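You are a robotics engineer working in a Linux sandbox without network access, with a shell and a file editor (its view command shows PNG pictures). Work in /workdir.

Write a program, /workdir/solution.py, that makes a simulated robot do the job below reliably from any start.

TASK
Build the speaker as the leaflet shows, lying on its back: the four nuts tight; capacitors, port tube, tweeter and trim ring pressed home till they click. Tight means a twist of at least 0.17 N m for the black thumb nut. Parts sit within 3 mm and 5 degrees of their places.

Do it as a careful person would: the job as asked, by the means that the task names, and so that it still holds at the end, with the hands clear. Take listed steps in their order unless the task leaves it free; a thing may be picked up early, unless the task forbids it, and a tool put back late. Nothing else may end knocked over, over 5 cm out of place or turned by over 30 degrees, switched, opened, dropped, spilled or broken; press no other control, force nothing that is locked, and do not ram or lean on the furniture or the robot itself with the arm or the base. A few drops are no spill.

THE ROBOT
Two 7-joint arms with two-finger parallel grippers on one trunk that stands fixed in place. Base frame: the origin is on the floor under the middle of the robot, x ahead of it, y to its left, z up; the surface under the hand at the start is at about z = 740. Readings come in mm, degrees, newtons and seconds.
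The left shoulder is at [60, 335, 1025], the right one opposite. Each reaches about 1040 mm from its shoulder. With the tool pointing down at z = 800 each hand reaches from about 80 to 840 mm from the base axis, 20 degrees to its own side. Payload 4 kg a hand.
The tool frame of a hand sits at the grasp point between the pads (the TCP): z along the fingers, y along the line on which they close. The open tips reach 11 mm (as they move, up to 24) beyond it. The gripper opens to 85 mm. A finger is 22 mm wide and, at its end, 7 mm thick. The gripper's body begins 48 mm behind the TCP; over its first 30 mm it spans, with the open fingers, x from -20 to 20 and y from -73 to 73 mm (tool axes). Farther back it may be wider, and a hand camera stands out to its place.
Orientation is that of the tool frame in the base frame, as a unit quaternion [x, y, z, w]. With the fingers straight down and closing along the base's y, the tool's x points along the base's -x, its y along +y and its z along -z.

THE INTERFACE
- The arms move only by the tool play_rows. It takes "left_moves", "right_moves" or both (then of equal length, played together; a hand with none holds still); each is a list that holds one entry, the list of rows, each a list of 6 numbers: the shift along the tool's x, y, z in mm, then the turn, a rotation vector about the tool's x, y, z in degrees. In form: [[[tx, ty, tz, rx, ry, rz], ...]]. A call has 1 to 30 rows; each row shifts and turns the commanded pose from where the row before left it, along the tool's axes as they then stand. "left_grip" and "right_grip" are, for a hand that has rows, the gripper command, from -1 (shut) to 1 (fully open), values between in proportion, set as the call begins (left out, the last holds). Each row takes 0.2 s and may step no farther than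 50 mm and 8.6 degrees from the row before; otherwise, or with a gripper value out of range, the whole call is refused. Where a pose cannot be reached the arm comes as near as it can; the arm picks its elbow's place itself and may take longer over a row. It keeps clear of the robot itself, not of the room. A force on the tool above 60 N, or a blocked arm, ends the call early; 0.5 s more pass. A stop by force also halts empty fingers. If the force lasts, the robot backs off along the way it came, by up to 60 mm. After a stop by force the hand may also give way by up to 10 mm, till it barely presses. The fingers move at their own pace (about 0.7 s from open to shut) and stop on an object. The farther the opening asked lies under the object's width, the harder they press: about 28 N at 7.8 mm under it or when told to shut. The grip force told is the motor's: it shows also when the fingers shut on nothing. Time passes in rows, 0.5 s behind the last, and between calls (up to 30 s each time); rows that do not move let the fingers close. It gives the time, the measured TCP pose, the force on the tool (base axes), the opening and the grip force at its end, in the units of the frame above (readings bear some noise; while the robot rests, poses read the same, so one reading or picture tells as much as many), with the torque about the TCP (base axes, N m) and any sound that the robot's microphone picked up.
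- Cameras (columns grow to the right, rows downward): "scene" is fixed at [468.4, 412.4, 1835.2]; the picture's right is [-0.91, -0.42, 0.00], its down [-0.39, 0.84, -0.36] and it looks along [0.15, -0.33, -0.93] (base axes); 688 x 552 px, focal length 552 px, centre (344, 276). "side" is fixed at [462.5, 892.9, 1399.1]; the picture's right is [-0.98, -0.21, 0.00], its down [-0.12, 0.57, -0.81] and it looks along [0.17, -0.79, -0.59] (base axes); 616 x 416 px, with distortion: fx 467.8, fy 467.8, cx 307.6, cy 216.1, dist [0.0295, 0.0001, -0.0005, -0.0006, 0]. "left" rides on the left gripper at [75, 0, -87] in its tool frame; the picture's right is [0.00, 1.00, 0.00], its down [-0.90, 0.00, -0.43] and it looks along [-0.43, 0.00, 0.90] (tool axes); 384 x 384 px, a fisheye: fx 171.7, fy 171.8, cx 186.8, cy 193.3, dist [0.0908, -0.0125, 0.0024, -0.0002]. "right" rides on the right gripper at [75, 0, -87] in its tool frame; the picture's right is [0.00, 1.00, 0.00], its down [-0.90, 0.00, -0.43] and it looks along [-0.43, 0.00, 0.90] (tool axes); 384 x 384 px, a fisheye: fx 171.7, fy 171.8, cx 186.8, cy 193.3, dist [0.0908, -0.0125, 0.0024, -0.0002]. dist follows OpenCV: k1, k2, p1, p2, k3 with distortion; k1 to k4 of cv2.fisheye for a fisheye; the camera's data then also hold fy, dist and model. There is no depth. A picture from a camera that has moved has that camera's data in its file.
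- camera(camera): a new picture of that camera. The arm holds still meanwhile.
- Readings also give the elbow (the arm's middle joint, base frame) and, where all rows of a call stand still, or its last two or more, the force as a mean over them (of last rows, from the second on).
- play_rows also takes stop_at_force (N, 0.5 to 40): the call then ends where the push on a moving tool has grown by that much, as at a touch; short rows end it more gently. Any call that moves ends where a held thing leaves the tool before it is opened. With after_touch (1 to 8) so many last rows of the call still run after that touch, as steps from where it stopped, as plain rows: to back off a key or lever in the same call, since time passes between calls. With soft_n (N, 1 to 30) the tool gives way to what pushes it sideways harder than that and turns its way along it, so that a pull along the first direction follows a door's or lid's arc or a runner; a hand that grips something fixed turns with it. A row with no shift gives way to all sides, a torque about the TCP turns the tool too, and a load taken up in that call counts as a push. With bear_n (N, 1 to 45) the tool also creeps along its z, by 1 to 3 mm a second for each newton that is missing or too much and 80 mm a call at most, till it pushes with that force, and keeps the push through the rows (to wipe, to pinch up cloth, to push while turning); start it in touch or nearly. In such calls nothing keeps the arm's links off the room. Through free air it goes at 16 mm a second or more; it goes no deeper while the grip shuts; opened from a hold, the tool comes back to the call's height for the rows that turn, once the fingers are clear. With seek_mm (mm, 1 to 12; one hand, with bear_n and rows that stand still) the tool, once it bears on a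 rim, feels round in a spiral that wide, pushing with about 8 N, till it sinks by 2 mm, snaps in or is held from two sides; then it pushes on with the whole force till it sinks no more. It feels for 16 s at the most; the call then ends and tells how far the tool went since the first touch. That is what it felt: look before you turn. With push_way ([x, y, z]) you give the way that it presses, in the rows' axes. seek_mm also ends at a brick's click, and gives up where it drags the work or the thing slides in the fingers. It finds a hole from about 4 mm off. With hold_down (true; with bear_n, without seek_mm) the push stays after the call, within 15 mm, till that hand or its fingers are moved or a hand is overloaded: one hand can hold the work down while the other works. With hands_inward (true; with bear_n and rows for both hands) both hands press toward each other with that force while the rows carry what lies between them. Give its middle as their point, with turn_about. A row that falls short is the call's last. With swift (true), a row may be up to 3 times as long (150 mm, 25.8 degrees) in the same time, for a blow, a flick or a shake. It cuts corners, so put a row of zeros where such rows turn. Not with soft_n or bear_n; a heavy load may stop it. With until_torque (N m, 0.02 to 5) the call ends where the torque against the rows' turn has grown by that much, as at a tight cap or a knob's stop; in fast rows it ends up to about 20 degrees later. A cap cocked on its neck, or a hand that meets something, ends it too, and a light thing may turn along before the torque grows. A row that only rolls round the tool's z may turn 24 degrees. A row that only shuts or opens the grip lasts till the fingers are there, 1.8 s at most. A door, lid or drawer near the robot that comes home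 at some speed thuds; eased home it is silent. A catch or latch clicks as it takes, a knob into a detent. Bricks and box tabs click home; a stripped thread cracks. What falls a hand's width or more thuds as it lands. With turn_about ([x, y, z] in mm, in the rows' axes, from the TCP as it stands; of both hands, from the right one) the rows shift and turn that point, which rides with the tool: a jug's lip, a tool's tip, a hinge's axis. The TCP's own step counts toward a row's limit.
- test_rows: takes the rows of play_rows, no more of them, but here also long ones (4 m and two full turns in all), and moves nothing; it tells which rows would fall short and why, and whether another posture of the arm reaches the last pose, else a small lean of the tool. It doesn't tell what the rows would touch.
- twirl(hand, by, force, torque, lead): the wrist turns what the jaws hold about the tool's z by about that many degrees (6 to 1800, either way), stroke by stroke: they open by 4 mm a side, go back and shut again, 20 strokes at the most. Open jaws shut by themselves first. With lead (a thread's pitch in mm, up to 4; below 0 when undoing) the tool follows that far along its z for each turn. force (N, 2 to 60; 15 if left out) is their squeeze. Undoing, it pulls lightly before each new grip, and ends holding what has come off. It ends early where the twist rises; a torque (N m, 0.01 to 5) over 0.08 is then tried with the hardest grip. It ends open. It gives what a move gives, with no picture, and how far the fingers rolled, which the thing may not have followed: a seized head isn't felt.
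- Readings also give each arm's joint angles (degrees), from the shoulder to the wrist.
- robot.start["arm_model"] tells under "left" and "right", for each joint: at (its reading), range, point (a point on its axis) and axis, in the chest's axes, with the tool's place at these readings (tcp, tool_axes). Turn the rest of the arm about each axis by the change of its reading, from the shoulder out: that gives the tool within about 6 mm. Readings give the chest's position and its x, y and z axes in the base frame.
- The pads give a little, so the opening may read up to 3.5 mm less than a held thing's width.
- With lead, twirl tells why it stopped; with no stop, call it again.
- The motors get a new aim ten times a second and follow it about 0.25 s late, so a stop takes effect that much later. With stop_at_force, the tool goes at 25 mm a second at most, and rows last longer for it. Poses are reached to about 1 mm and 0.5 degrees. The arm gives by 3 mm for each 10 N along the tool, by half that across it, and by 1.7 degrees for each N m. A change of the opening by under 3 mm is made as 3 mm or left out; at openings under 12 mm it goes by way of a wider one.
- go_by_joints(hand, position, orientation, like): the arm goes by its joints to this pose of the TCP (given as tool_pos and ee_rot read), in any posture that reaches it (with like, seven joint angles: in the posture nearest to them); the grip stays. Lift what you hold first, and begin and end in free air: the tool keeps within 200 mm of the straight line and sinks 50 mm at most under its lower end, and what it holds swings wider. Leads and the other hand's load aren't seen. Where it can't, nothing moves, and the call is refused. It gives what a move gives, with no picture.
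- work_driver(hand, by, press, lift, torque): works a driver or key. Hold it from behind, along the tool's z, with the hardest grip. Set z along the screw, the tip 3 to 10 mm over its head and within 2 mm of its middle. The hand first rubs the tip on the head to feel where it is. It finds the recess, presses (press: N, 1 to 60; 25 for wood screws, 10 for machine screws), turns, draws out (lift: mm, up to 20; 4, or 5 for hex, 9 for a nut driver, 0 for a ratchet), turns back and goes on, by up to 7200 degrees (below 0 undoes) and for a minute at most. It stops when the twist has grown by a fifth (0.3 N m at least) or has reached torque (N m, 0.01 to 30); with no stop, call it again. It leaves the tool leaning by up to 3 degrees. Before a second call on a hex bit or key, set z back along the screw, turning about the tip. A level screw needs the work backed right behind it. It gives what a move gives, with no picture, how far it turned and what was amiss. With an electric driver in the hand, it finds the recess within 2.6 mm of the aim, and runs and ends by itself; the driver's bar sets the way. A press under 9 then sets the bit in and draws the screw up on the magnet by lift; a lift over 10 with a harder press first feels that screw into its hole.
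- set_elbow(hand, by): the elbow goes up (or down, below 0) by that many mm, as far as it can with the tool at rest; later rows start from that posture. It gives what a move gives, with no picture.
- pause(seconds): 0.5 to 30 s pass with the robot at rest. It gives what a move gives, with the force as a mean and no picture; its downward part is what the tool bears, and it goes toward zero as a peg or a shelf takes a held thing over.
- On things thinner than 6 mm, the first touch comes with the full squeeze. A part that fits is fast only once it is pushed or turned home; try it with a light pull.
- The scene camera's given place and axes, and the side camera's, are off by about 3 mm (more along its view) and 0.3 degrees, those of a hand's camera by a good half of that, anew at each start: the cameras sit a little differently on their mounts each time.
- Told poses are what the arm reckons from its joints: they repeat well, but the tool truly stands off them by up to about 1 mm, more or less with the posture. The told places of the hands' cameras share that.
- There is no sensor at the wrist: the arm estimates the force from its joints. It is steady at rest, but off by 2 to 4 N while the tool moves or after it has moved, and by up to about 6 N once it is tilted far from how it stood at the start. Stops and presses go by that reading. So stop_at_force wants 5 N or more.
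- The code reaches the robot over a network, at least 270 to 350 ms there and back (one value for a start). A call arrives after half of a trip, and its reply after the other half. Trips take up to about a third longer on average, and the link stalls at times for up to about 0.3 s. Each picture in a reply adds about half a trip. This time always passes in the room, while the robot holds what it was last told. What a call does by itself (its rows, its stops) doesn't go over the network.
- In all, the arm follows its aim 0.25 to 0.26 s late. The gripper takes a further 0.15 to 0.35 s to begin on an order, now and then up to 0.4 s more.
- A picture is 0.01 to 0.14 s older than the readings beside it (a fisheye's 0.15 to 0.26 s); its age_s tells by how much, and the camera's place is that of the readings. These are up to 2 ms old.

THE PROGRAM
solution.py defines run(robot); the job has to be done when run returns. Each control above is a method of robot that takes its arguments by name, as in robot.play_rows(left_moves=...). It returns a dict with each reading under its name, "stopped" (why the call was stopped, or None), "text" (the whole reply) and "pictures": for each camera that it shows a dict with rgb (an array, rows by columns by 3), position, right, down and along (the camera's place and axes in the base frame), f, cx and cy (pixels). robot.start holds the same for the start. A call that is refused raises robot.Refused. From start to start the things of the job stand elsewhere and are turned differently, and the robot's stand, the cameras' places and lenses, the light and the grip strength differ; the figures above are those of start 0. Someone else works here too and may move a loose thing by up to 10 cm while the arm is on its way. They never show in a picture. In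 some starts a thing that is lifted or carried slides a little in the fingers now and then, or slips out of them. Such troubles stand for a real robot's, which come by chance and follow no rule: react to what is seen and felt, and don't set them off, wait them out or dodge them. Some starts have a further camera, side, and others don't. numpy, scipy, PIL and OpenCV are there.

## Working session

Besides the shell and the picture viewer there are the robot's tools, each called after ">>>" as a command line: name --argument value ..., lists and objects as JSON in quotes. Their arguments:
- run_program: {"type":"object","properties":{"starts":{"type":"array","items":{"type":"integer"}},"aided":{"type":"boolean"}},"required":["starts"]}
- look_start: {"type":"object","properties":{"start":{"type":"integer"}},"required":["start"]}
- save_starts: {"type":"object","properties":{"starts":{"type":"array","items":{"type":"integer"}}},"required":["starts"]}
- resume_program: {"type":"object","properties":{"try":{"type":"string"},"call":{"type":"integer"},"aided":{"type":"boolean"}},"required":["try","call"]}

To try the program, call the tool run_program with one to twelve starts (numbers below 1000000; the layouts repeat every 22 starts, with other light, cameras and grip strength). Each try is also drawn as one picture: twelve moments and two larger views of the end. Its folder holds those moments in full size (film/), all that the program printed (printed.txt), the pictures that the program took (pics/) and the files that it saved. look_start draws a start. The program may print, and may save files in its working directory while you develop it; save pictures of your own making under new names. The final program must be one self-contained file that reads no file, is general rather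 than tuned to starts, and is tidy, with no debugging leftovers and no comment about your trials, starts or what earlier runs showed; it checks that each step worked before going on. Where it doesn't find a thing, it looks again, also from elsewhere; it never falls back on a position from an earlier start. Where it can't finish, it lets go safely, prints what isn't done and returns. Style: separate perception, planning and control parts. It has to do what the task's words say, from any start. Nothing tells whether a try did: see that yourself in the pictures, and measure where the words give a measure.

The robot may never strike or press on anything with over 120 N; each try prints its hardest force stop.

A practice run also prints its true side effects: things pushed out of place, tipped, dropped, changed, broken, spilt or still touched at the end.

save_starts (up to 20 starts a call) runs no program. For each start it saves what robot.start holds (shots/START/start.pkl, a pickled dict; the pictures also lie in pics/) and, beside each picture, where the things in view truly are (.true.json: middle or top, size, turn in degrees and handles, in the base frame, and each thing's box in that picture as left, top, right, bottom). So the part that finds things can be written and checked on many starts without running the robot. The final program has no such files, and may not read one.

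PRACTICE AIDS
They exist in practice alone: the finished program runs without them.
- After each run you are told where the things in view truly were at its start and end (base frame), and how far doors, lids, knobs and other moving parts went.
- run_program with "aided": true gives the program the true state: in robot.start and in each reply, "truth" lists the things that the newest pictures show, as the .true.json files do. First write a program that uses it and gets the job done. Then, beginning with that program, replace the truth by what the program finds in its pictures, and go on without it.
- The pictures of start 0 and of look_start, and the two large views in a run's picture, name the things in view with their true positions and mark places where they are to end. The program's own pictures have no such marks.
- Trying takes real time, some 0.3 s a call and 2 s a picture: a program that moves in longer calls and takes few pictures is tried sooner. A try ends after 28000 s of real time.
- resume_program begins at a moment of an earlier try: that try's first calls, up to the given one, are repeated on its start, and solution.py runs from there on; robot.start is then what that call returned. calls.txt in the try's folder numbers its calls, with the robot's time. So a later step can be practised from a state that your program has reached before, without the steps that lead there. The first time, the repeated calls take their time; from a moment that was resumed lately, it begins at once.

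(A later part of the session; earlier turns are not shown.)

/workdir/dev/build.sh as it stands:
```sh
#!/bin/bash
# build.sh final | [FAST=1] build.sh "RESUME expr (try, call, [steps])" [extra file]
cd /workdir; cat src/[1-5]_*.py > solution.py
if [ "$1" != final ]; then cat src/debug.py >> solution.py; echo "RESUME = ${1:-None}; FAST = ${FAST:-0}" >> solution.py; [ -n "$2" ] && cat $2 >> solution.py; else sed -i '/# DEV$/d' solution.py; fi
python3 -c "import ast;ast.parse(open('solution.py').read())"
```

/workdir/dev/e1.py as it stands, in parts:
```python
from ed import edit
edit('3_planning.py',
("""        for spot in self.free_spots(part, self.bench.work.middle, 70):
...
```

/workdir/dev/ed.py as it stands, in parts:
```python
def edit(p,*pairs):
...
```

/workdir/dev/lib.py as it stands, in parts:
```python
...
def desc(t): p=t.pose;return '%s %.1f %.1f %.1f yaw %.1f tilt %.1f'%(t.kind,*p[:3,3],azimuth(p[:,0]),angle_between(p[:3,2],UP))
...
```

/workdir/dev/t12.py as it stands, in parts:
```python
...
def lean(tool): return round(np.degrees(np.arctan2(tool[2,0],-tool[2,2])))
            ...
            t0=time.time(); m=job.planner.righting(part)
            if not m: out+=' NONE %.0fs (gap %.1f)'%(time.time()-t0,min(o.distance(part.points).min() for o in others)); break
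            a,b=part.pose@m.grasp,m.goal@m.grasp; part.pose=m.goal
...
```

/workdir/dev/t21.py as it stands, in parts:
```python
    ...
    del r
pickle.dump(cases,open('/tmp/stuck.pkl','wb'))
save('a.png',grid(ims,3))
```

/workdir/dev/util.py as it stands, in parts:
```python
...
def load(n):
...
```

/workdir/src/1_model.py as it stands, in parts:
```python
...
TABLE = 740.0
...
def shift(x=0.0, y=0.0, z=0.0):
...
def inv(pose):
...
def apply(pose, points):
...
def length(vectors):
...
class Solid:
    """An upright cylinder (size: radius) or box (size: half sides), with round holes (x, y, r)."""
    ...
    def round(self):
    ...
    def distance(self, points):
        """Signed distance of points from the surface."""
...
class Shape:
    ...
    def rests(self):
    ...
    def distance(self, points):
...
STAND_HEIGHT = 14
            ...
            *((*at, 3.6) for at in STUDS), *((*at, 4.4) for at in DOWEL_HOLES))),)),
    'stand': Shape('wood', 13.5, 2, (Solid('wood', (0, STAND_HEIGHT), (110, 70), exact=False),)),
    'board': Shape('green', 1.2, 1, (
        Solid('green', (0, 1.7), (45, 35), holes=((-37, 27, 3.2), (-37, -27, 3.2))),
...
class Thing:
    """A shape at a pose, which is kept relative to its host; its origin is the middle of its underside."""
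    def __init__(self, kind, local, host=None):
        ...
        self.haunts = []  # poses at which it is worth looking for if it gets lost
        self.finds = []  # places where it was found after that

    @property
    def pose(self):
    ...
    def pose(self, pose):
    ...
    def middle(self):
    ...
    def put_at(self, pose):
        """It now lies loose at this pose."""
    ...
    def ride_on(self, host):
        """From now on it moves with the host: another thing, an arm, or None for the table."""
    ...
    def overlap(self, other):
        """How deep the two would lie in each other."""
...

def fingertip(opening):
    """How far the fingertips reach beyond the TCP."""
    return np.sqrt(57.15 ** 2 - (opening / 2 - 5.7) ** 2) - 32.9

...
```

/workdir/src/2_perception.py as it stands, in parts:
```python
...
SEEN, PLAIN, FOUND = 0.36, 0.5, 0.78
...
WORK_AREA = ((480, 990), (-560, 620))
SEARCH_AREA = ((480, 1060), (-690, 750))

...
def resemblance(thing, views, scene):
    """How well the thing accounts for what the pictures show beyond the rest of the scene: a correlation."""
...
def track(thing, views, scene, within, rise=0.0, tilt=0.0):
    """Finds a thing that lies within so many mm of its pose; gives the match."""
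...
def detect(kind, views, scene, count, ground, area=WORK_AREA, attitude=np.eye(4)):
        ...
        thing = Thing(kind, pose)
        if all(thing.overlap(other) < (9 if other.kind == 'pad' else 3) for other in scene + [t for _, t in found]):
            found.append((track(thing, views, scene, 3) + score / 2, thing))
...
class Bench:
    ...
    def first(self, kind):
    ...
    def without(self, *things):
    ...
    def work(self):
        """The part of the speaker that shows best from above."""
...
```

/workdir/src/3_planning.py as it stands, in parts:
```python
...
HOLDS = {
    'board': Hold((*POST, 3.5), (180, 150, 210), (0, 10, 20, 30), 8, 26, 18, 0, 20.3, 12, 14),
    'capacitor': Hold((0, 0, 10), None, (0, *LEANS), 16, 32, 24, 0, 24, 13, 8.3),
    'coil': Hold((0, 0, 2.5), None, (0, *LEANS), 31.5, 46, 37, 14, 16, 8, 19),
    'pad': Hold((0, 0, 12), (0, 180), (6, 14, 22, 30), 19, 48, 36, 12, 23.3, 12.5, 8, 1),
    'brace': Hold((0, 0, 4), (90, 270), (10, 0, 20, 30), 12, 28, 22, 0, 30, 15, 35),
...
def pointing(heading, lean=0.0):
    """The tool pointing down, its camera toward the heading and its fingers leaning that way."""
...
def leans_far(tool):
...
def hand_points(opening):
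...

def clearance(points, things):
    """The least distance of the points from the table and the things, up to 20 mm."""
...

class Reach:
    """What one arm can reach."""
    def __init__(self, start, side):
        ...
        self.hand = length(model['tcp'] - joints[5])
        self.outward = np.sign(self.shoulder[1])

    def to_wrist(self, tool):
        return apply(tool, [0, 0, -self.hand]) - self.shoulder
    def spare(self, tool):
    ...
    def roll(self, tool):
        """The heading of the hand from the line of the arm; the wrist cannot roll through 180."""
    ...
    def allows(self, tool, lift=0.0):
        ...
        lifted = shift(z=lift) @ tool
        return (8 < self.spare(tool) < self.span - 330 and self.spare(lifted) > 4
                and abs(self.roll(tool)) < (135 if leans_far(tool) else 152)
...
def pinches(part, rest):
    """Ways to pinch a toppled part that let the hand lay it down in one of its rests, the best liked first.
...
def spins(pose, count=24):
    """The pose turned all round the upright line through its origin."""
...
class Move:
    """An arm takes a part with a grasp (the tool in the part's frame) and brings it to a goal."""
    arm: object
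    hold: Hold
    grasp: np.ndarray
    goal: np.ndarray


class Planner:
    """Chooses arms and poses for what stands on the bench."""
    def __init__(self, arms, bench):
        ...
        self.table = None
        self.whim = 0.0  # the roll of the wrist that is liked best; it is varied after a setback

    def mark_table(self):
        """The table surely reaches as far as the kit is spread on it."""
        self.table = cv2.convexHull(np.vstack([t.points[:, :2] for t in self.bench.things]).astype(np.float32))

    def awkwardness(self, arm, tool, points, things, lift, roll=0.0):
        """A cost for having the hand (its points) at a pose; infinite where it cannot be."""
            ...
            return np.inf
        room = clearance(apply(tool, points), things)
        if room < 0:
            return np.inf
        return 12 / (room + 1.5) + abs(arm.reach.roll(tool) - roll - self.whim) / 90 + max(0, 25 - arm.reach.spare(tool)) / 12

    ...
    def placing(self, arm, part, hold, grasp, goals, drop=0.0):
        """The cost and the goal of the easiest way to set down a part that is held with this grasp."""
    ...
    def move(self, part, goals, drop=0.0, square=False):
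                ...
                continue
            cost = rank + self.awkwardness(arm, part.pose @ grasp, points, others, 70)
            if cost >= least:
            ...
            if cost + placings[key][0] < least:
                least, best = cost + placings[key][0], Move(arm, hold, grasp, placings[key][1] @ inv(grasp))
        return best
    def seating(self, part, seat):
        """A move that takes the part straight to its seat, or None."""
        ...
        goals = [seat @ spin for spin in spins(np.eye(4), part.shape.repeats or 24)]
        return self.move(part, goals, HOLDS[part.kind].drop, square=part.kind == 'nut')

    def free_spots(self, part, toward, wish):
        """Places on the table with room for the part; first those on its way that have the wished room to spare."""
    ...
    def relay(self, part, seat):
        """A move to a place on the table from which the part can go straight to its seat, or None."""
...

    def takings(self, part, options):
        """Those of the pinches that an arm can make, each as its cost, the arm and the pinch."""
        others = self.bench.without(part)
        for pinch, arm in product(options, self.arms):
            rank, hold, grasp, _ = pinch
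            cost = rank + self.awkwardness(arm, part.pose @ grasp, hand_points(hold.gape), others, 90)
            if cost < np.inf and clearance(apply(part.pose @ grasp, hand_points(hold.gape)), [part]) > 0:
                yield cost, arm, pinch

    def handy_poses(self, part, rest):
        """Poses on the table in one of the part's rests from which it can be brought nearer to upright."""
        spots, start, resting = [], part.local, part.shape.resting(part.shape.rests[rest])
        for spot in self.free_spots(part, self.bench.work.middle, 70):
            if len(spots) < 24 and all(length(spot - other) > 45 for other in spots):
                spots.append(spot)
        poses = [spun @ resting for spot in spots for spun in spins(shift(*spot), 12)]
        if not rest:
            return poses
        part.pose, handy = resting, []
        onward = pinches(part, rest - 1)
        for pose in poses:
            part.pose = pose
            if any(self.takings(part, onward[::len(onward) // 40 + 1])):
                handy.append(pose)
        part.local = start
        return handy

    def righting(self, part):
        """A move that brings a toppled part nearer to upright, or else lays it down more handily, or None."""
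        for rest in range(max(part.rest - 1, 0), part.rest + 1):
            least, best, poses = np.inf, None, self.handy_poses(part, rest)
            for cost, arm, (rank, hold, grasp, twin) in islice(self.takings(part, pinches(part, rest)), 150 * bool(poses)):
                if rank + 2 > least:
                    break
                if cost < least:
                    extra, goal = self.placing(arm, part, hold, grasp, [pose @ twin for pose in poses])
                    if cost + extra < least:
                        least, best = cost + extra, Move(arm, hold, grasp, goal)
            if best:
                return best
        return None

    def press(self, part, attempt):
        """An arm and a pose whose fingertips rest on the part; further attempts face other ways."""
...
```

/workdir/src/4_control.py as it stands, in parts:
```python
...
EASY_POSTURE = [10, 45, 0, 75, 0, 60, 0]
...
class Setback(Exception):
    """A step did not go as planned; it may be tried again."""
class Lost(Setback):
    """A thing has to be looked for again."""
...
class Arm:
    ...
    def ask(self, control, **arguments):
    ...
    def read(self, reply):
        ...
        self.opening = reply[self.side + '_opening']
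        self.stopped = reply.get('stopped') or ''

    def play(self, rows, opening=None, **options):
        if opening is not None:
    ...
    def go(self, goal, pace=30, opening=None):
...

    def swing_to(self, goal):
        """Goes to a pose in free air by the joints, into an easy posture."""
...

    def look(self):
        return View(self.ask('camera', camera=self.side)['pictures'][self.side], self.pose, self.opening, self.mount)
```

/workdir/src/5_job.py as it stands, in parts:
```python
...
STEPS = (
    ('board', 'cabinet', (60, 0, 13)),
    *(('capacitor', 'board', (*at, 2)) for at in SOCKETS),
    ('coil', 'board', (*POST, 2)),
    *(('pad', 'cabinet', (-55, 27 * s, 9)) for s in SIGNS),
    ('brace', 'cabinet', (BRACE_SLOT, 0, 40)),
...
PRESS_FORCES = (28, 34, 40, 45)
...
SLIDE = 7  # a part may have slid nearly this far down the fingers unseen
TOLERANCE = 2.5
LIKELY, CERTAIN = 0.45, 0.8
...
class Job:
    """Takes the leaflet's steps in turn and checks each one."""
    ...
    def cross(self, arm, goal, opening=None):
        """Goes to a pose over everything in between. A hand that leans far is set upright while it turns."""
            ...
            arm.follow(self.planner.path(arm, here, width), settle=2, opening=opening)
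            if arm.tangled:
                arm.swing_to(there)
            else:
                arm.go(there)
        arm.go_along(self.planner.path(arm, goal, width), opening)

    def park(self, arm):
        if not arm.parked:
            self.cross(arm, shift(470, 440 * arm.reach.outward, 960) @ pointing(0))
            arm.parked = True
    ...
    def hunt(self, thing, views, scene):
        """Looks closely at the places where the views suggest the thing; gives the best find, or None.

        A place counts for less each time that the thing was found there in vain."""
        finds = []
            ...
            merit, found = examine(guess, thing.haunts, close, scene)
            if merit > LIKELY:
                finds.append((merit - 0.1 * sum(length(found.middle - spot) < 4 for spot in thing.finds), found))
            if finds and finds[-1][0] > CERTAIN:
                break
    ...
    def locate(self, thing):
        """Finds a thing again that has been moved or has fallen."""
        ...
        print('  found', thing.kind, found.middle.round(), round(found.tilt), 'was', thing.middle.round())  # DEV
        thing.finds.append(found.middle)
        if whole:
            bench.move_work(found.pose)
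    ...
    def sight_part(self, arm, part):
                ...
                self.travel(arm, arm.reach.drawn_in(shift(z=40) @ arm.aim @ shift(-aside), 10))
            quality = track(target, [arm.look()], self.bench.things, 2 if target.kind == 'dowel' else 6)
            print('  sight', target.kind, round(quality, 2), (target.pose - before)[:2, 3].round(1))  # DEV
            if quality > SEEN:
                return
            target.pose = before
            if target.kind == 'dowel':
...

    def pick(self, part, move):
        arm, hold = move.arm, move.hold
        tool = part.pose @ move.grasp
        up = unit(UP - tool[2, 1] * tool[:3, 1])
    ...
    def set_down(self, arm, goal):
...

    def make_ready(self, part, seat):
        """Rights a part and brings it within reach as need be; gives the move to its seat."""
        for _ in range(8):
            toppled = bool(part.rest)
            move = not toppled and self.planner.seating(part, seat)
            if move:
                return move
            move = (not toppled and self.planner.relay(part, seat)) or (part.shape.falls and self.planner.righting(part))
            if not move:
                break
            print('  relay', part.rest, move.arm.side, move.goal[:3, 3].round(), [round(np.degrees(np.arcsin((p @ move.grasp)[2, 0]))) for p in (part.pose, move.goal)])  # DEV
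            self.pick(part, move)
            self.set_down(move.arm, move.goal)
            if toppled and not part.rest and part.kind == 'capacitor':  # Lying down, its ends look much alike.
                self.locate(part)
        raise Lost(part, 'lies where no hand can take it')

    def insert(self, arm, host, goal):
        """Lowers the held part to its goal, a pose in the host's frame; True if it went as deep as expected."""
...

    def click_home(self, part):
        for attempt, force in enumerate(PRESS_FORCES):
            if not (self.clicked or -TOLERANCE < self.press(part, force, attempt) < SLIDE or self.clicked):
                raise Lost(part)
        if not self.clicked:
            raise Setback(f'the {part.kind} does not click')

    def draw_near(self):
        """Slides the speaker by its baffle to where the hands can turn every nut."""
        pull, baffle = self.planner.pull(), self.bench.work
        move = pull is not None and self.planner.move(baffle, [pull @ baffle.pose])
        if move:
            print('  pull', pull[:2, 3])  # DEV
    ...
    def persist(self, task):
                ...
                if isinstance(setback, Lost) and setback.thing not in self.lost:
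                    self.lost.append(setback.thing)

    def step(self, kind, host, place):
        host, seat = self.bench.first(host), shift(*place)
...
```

View /workdir/start0/pics/000_side.png

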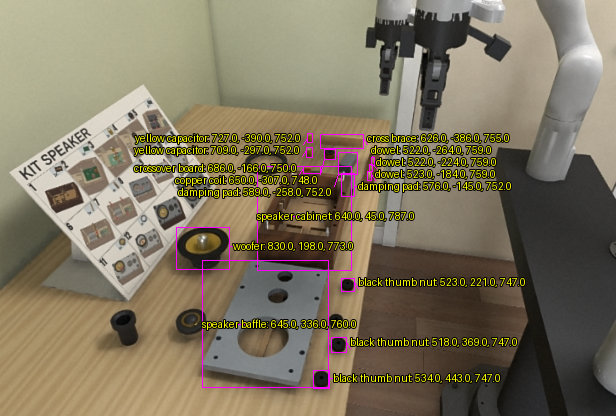

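```bash
cd /workdir; cp -r src /tmp/src_v3; cd dev; cat > e2.py <<'E'
from ed import edit
edit('1_model.py',
("""    'stand': Shape('wood', 13.5, 2, (Solid('wood', (0, STAND_HEIGHT), (110, 70), exact=False),)),
""","""    'stand': Shape('wood', 13.5, 1, (
        Solid('wood', (0, 5), (85, 7), (-15, 0), exact=False),
        *(Solid('wood', (0, STAND_HEIGHT), (5.5, 70), (x, 0), exact=False) for x in (-100, 10, 70)))),
"""),
("""        self.finds = []  # places where it was found after that
""","""        self.blanks = []  # places where it was thought to be, but was not
"""))
edit('2_perception.py',
("SEARCH_AREA = ((480, 1060), (-690, 750))","SEARCH_AREA = ((480, 970), (-690, 750))"))
edit('3_planning.py',
("""    arm: object
    hold: Hold
    grasp: np.ndarray
    goal: np.ndarray
""","""    arm: object
    part: Thing
    hold: Hold
    grasp: np.ndarray
    goal: np.ndarray
    final: bool = False  # whether that goal is its seat
"""),
("""after a setback

""","""after a setback
        self.slack = 0.0  # by how much the fingers may brush what lies beside a part

"""),
("""        room = clearance(apply(tool, points), things)
        if room < 0:
            return np.inf
        return 12""","""        room = clearance(apply(tool, points), things, slack)
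        if room < 0:
            return np.inf
        return 12"""),
("def awkwardness(self, arm, tool, points, things, lift, roll=0.0):","def awkwardness(self, arm, tool, points, things, lift, roll=0.0, slack=0.0):"),
(("def clearance(points, things):","class Reach"),'''def clearance(points, things, slack=0.0):
    """The least distance of the points from the table and, with some slack, from the things; up to 20 mm."""
    least = min(20.0, 4 * (points[:, 2].min() - TABLE))
    for thing in things:
        if least < 0:
            break
        near = points[length(points - thing.middle) < thing.shape.size + least]
        if len(near):
            least = min(least, thing.distance(near).min() + slack)
    return least


'''),
("cost = rank + self.awkwardness(arm, part.pose @ grasp, points, others, 70)","cost = rank + self.awkwardness(arm, part.pose @ grasp, points, others, 70, slack=self.slack)"),
("Move(arm, hold, grasp, placings[key][1] @ inv(grasp))","Move(arm, part, hold, grasp, placings[key][1] @ inv(grasp))"),
("""        return self.move(part, goals, HOLDS[part.kind].drop, square=part.kind == 'nut')
""","""        move = self.move(part, goals, HOLDS[part.kind].drop, square=part.kind == 'nut')
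        return move and replace(move, final=True)
"""),
(("    def takings(self","    def press(self"),'''    def takings(self, part, options):
        """Those of the pinches that an arm can make, each as its cost, the arm and the pinch."""
        others = self.bench.without(part)
        for pinch, arm in product(options, self.arms):
            rank, hold, grasp, _ = pinch
            tool, points = part.pose @ grasp, hand_points(hold.gape)
            cost = rank + self.awkwardness(arm, tool, points, others, 90, slack=self.slack)
            if cost < np.inf and clearance(apply(tool, points), [part]) > 0:
                yield cost, arm, pinch

    def handy_poses(self, part, rest):
        """Poses on the table in one of the part's rests from which it can be brought nearer to upright."""
        spots, start, shape = [], part.local, part.shape
        for spot in self.free_spots(part, self.bench.work.middle, 70):
            if len(spots) < 24 and all(length(spot - other) > 45 for other in spots):
                spots.append(spot)
        places = [spun for spot in spots for spun in spins(shift(*spot), 12)]
        handy = places
        for stage in range(rest):
            resting = part.pose = shape.resting(shape.rests[stage + 1])
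            onward, ends, handy = pinches(part, stage), handy, []
            onward = onward[::len(onward) // 40 + 1]
            able = {(arm, id(pinch)) for arm, pinch in product(self.arms, onward) if self.can_lay(arm, part, pinch, ends)}
            for place in places:
                part.pose = place @ resting
                if any((arm, id(pinch)) in able for _, arm, pinch in self.takings(part, onward)):
                    handy.append(part.pose)
        part.local = start
        return handy

    def can_lay(self, arm, part, pinch, poses):
        _, hold, grasp, twin = pinch
        others, points = self.bench.without(part), hand_points(hold.release)
        return any(self.awkwardness(arm, pose @ twin @ grasp, points, others, 120) < np.inf for pose in poses)

    def righting(self, part):
        """A move that brings a toppled part nearer to upright, or else lays it down more handily, or None."""
        for rest in range(max(part.rest - 1, 0), part.rest + 1):
            least, best = np.inf, None
            takings = list(islice(self.takings(part, pinches(part, rest)), 150))
            poses = takings and self.handy_poses(part, rest)
            for cost, arm, (rank, hold, grasp, twin) in takings if poses else ():
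                if rank + 2 > least:
                    break
                if cost < least:
                    extra, goal = self.placing(arm, part, hold, grasp, [pose @ twin for pose in poses])
                    if cost + extra < least:
                        least, best = cost + extra, Move(arm, part, hold, grasp, goal)
            if best:
                return best
        return None

    def advance(self, part, seat):
        """A move of the part that brings it to its seat, or a step nearer, or None."""
        move = None if part.rest else self.seating(part, seat) or self.relay(part, seat)
        return move or (self.righting(part) if part.shape.falls else None)

    def clearing(self, part, seat):
        """A move that takes away the nearest of the loose parts that hem a part in, or None."""
        def gap(thing):
            return thing.distance(part.points).min()

        bench = self.bench
        loose = (t for t in bench.without(part) if t.kind in HOLDS and t.kind != 'baffle' and not (t.host or t.rest))
        near = sorted((t for t in loose if gap(t) < 90), key=gap)
        things, bench.things = bench.things, bench.without(*near)
        helps = near and self.advance(part, seat)
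        bench.things = things
        for other in near if helps else ():
            spots = [spot for spot in self.free_spots(other, bench.work.middle, 35)
                     if length(spot - part.middle) > part.shape.size + other.shape.size + 100]
            move = self.move(other, [goal for spot in spots[:8] for goal in spins(shift(*spot), 12)]) if spots else None
            if move:
                return move
        return None

    def next_move(self, part, seat):
        """What to do next to get a part to its seat, or None."""
        for self.slack in (0.0, 3.0):
            move = self.advance(part, seat) or self.clearing(part, seat)
            if move:
                break
        self.slack = 0.0
        return move

'''),
("""        return (8 < self.spare(tool) < self.span - 330 and""","""        return (8 < self.spare(tool) < self.span - 400 and"""),
)
edit('4_control.py',
("""        self.stopped = reply.get('stopped') or ''
""","""        self.stopped = reply.get('stopped') or ''
        self.tangled |= reply[self.side + '_joint angles'][5] < 0 and not leans_far(self.pose)
"""),
(("    def swing_to(","    def look("),'''    def untangle(self, goals):
        """Goes by the joints into an easy posture, at the first of these poses in free air that allows it."""
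        for goal in goals:
            self.tangled = False
            try:
                self.read(self.ask('go_by_joints', hand=self.side, position=goal[:3, 3].tolist(), like=EASY_POSTURE,
                                   orientation=Rotation.from_matrix(goal[:3, :3]).as_quat().tolist()))
            except Setback:
                continue
            self.aim = self.pose
            if not self.tangled:
                break

'''))
edit('5_job.py',
("""            if arm.tangled:
                arm.swing_to(there)
            else:
                arm.go(there)
""","""            if arm.tangled:
                arm.untangle([there, here, arm.reach.home])
            arm.go(there)
"""),
("self.cross(arm, shift(470, 440 * arm.reach.outward, 960) @ pointing(0))","self.cross(arm, arm.reach.home)"),
("""gives the best find, or None.

        A place counts for less each time that the thing was found there in vain.\"\"\"""","""gives the best find, or None.

        A place counts for less each time that the thing was missed there.\"\"\""""),
("""            if merit > LIKELY:
                finds.append((merit - 0.1 * sum(length(found.middle - spot) < 4 for spot in thing.finds), found))
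""","""            if merit > LIKELY and not found.clashes(scene):
                finds.append((merit - 0.1 * sum(length(found.middle - spot) < 4 for spot in thing.blanks), found))
"""),
("""        thing.finds.append(found.middle)
""",""),
("""                    self.lost.append(setback.thing)
""","""                    self.lost.append(setback.thing)
                    setback.thing.blanks.append(setback.thing.middle)
"""),
("""            quality = track(target, [arm.look()], self.bench.things, 2 if target.kind == 'dowel' else 6)
""","""            views = [arm.look()]
            quality = track(target, views, self.bench.things, 2 if target.kind == 'dowel' else 6)
"""),
("""            if quality > SEEN:
                return
            target.pose""","""            if quality > SEEN or (quality > 0.7 * SEEN and resemblance(target, views, self.bench.without(target)) > 0.45):
                return
            target.pose"""),
("""    def pick(self, part, move):
        arm, hold = move.arm, move.hold
""","""    def pick(self, move):
        arm, part, hold = move.arm, move.part, move.hold
"""),
(("    def make_ready(","    def insert("),'''    def make_ready(self, part, seat):
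        """Frees a part, rights it and brings it within reach as need be; gives the move to its seat."""
        for _ in range(8):
            toppled, move = part.rest, self.planner.next_move(part, seat)
            if not move:
                break
            if move.final:
                return move
            print('  relay', move.part.kind, move.part.rest, move.arm.side, move.goal[:3, 3].round(), [round(np.degrees(np.arcsin((p @ move.grasp)[2, 0]))) for p in (move.part.pose, move.goal)])  # DEV
            self.pick(move)
            self.set_down(move.arm, move.goal)
            if toppled and not part.rest and part.kind == 'capacitor':  # Lying down, its ends look much alike.
                self.locate(part)
        raise Setback(f'no hand can take the {part.kind} where it lies')

'''),
("self.pick(part, move)\n            sure","self.pick(move)\n            sure"),
)
edit('1_model.py',
("""

def fingertip(""","""
    def clashes(self, things):
        return any(self.overlap(other) > (9 if other.kind == 'pad' else 3) for other in things)


def fingertip("""))
edit('2_perception.py',
("if all(thing.overlap(other) < (9 if other.kind == 'pad' else 3) for other in scene + [t for _, t in found]):","if not thing.clashes(scene + [t for _, t in found]):"))
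edit('3_planning.py',
("""        self.outward = np.sign(self.shoulder[1])
""","""        self.outward = np.sign(self.shoulder[1])
        self.home = shift(470, 440 * self.outward, 960) @ pointing(0)
"""))
E
python3 e2.py && cat t25.py | head -30
```

```text
from lib import *
import re,collections
D=collections.defaultdict(list)
for name in sys.argv[1:]:
    name=name.split('/')[-1];r=Run(name)
    for l in open('../runs/%s/notes.txt'%name):
        m=re.match(r'(\d+) \d+s +sight (\w+) ([\d.]+)',l)
        if not m or (name=='017_start21' and int(m[1])>500): continue
        n=int(m[1]);v=r.view(n);sc=r.scene(n-1);tip=apply(v.tool,[0,0,60]);t=min((t for t in sc if t.kind==m[2]),key=lambda t:length(t.middle-tip))
        q=track(t,[v],sc,6);D[t.kind].append((round(q,2),round(resemblance(t,[v],[o for o in sc if o is not t]),2),name[1:3]+'/'+name[9:],n))
    del r
for k,v in D.items():
    a=np.array([x[:2] for x in v]);print(k,len(v),np.median(a,0),[' '.join(map(str,x)) for x in sorted(v) if x[0]<.45 or x[1]<.6*np.median(a[:,1])][:12])
```

```bash
cd /workdir; grep -n -E "found|SETBACK|DROP|TRUE" runs/017_start21/notes.txt | tail -42 | cut -c1-150; cd dev; cat > t26.py <<'E'
from lib import *
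from t12 import lean
class R: pass
for name,start,st,ix in pickle.load(open('/tmp/stuck.pkl','rb')):
    rb=R(); rb.start=start; job=Job(rb)
    T=job.bench.things=[Thing(k,p) for k,p in st['scene']]
    for t,h in zip(T,st['hosts']):
        if h is not None: t.ride_on(T[h])
    job.bench.fitted=[T[i] for i in st['fitted']]; job.planner.table=st['table']
    part=T[ix]; kind,host,place=STEPS[len(st['fitted'])]; seat=job.bench.first(host).pose@shift(*place)
    out='%s %s rest%d:'%(name,desc(part),part.rest)
    for k in range(8):
        t0=time.time(); m=job.planner.next_move(part,seat)
        if not m: out+=' NONE %.0fs'%(time.time()-t0); break
        p=m.part; a,b=p.pose@m.grasp,m.goal@m.grasp; c=clearance(apply(a,hand_points(m.hold.gape)),job.bench.without(p)); p.put_at(m.goal)
        out+=' [%s %s %d/%d→%d/%d c%.1f rest%d %d,%d %.0fs]'%(p.kind,m.arm.side[0],lean(a),m.arm.reach.roll(a),lean(b),m.arm.reach.roll(b),c,p.rest,*p.middle[:2],time.time()-t0)
        if m.final: break
    print(out,flush=True)
E
export OMP_NUM_THREADS=1; python3 t26.py
```

```text
35:118 291s DROP capacitor [ 731. -317.  787.]
36:119 293s SETBACK the capacitor is not where it should be
41:134 328s   found capacitor [ 724. -306.  752.] 0 was [ 731. -317.  787.]
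42:134 328s   TRUE [([724.0, -306.0, 752.0], 0)]
80:226 526s DROP dowel [ 550. -181.  796.]
81:227 528s SETBACK the dowel is not where it should be
86:243 566s   found dowel [ 539. -176.  758.] 90 was [ 550. -181.  796.]
87:243 566s   TRUE [([540.0, -175.0, 758.0], 90)]
111:305 701s DROP baffle [643. 330. 800.]
112:306 702s SETBACK the baffle is not where it should be
117:323 739s   found baffle [642. 330. 760.] 0 was [643. 330. 800.]
118:323 739s   TRUE [([642.0, 329.0, 760.0], 0)]
125:341 786s DROP nut [530. 422. 784.]
126:342 788s SETBACK the nut is not where it should be
131:357 822s   found nut [521. 337. 747.] 0 was [530. 422. 784.]
132:357 822s   TRUE [([526.0, 383.0, 747.0], 0)]
141:385 905s DROP nut [529. 375. 799.]
142:386 906s SETBACK the nut is not where it should be
147:401 940s   found nut [537. 419. 747.] 180 was [529. 375. 799.]
148:401 940s   TRUE [([537.0, 418.0, 747.0], 180)]
164:459 1093s SETBACK the nut is not where it should be
169:474 1127s   found nut [565. 417. 748.] 177 was [522. 337. 747.]
170:474 1127s   TRUE [([565.0, 416.0, 747.0], 180)]
171:474 1127s SETBACK the nut lies where no hand can take it
176:489 1181s   found nut [565. 417. 748.] 178 was [565. 417. 748.]
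177:489 1181s   TRUE [([565.0, 416.0, 747.0], 180)]
178:489 1181s SETBACK the nut lies where no hand can take it
184:512 1256s   found nut [593. 160. 840.] 1 was [565. 417. 748.]
185:512 1256s   TRUE [([593.0, 159.0, 840.0], 0)]
188:518 1298s SETBACK the left arm was stopped on its way
193:528 1342s SETBACK the nut is not where it should be
200:560 1434s   found nut [608. -14. 829.] 158 was [593. 160. 840.]
201:560 1434s   TRUE [([622.0, 150.0, 781.0], 168)]
204:567 1470s SETBACK the fingers met something over the nut
207:573 1492s SETBACK the right arm fell short
211:582 1519s SETBACK the nut is not where it should be
218:615 1613s   found nut [686. 189. 840.] 1 was [607. -18. 829.]
219:615 1613s   TRUE [([622.0, 150.0, 781.0], 170)]
223:623 1639s SETBACK the baffle is not where it should be
236:703 1868s   found baffle [1081.  -38.  745.] 1 was [640.  40. 821.]
237:703 1868s   TRUE [([432.0, 445.0, 810.0], 63)]
242:715 1914s SETBACK the nut is not where it should be
017_start17 port 893.3 351.0 754.2 yaw -105.5 tilt 83.0 rest1: [woofer l 18/6→18/-9 c20.0 rest0 805,40 1s] [port l -12/-96→70/-13 c12.2 rest0 780,240 1s] [port l 10/-8→10/-39 c20.0 rest0 599,-42 0s]
017_start20 capacitor 886.0 -261.5 748.0 yaw 87.8 tilt 90.0 rest1: [ring r 18/-8→18/-18 c8.7 rest0 830,-59 4s] [capacitor r 30/-10→30/25 c12.4 rest1 830,-209 4s] [capacitor l 50/-33→-40/-106 c6.8 rest0 555,-84 0s] [capacitor r 10/-29→10/-27 c10.0 rest0 634,-41 2s]
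017_start21 nut 564.5 417.5 754.5 yaw -179.9 tilt 177.1 rest2: [nut l 70/87→-20/70 c5.8 rest1 555,390 4s] [nut l -30/-76→60/39 c4.9 rest0 655,-185 1s] [nut r 0/0→0/54 c14.1 rest0 562,-64 0s]
017_start23 capacitor 589.8 -306.8 740.0 yaw 0.0 tilt 0.0 rest0: [pad r 6/82→6/46 c14.2 rest0 680,-159 36s] [capacitor r 0/-3→0/-5 c20.0 rest0 624,-33 1s]
017_start36 capacitor 860.7 -214.5 748.0 yaw 28.9 tilt 90.0 rest1: [ring r 18/-11→18/-20 c9.5 rest0 830,-34 4s] [capacitor r 30/24→30/-59 c11.2 rest1 655,-160 4s] [capacitor r -20/-39→70/1 c10.0 rest0 855,-135 1s] [capacitor r 18/1→18/-41 c20.0 rest0 675,0 0s]
017_start24 nut 546.9 453.1 754.0 yaw 180.0 tilt 180.0 rest2: [nut l 60/95→-30/60 c11.6 rest1 555,440 5s] [nut l -30/-82→60/58 c4.9 rest0 655,-185 1s] [nut r 0/0→0/67 c14.1 rest0 605,-110 2s] [nut l 0/-20→0/62 c9.5 rest0 653,192 0s]
```

```bash
cd /workdir/dev; cat > e3.py <<'E'
from ed import edit
edit('1_model.py',
(("    def clashes(","def fingertip("),'''    def clashes(self, things, depth):
        """Whether it would lie deeper than that in one of the things, or is just one of them over again."""
        return any(self.overlap(other) > depth + 6 * (other.kind == 'pad')
                   or (other.kind == self.kind and length(self.middle - other.middle) < self.shape.size / 2)
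                   for other in things)


'''))
edit('2_perception.py',("thing.clashes(scene + [t for _, t in found])","thing.clashes(scene + [t for _, t in found], 3)"))
edit('5_job.py',("found.clashes(scene)","found.clashes(scene, 6)"),
(("    def click_home(","    def draw_near("),'''    def click_home(self, part):
        """Presses a part ever harder until it has been heard to click."""
        for attempt, force in enumerate(PRESS_FORCES):
            if self.clicked:
                return
            proud = self.press(part, force, attempt)
            if not self.clicked and not -TOLERANCE < proud < SLIDE:
                raise Lost(part)
        if not self.clicked:
            raise Setback(f'the {part.kind} does not click')

'''))
E
python3 e3.py; export OMP_NUM_THREADS=1; python3 t8.py 017_start25 015_start19; cd ..; FAST=1 dev/build.sh None dev/x_drop.py
```

```text
[] 017_start25 10s relay r [ 630. -110.]
[] 015_start19 11s boa r0 c9>7.6|cap r10 c20>4.1|cap r0 c20>2.6|coi r0 c17>2.1|pad l6 c3>3.2|pad r6 c12>3.2|bra r10 c18>11.5|dow l10 c2>2.5|dow l10 c2>2.5|dow l10 c2>2.5|dow r10 c2>2.5|baf l0 c12>17.3|nut l0 c11>3.1|nut l0 c14>3.1|nut l0 c14>3.1|relay r [ 630. -135.]|nut r0 c9>3.1|twe l10 c20>3.3|por l26 c20>2.7|woo l18 c20>17.3|rin r10 c10>0.4
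```

```bash
cd /workdir; dev/build.sh None; tail -1 solution.py; df -h /workdir | tail -1; du -sh runs
```

```text
RESUME = None; FAST = 0
/dev/vda        252G  5.1G   77G   7% /
3.3G	runs
```

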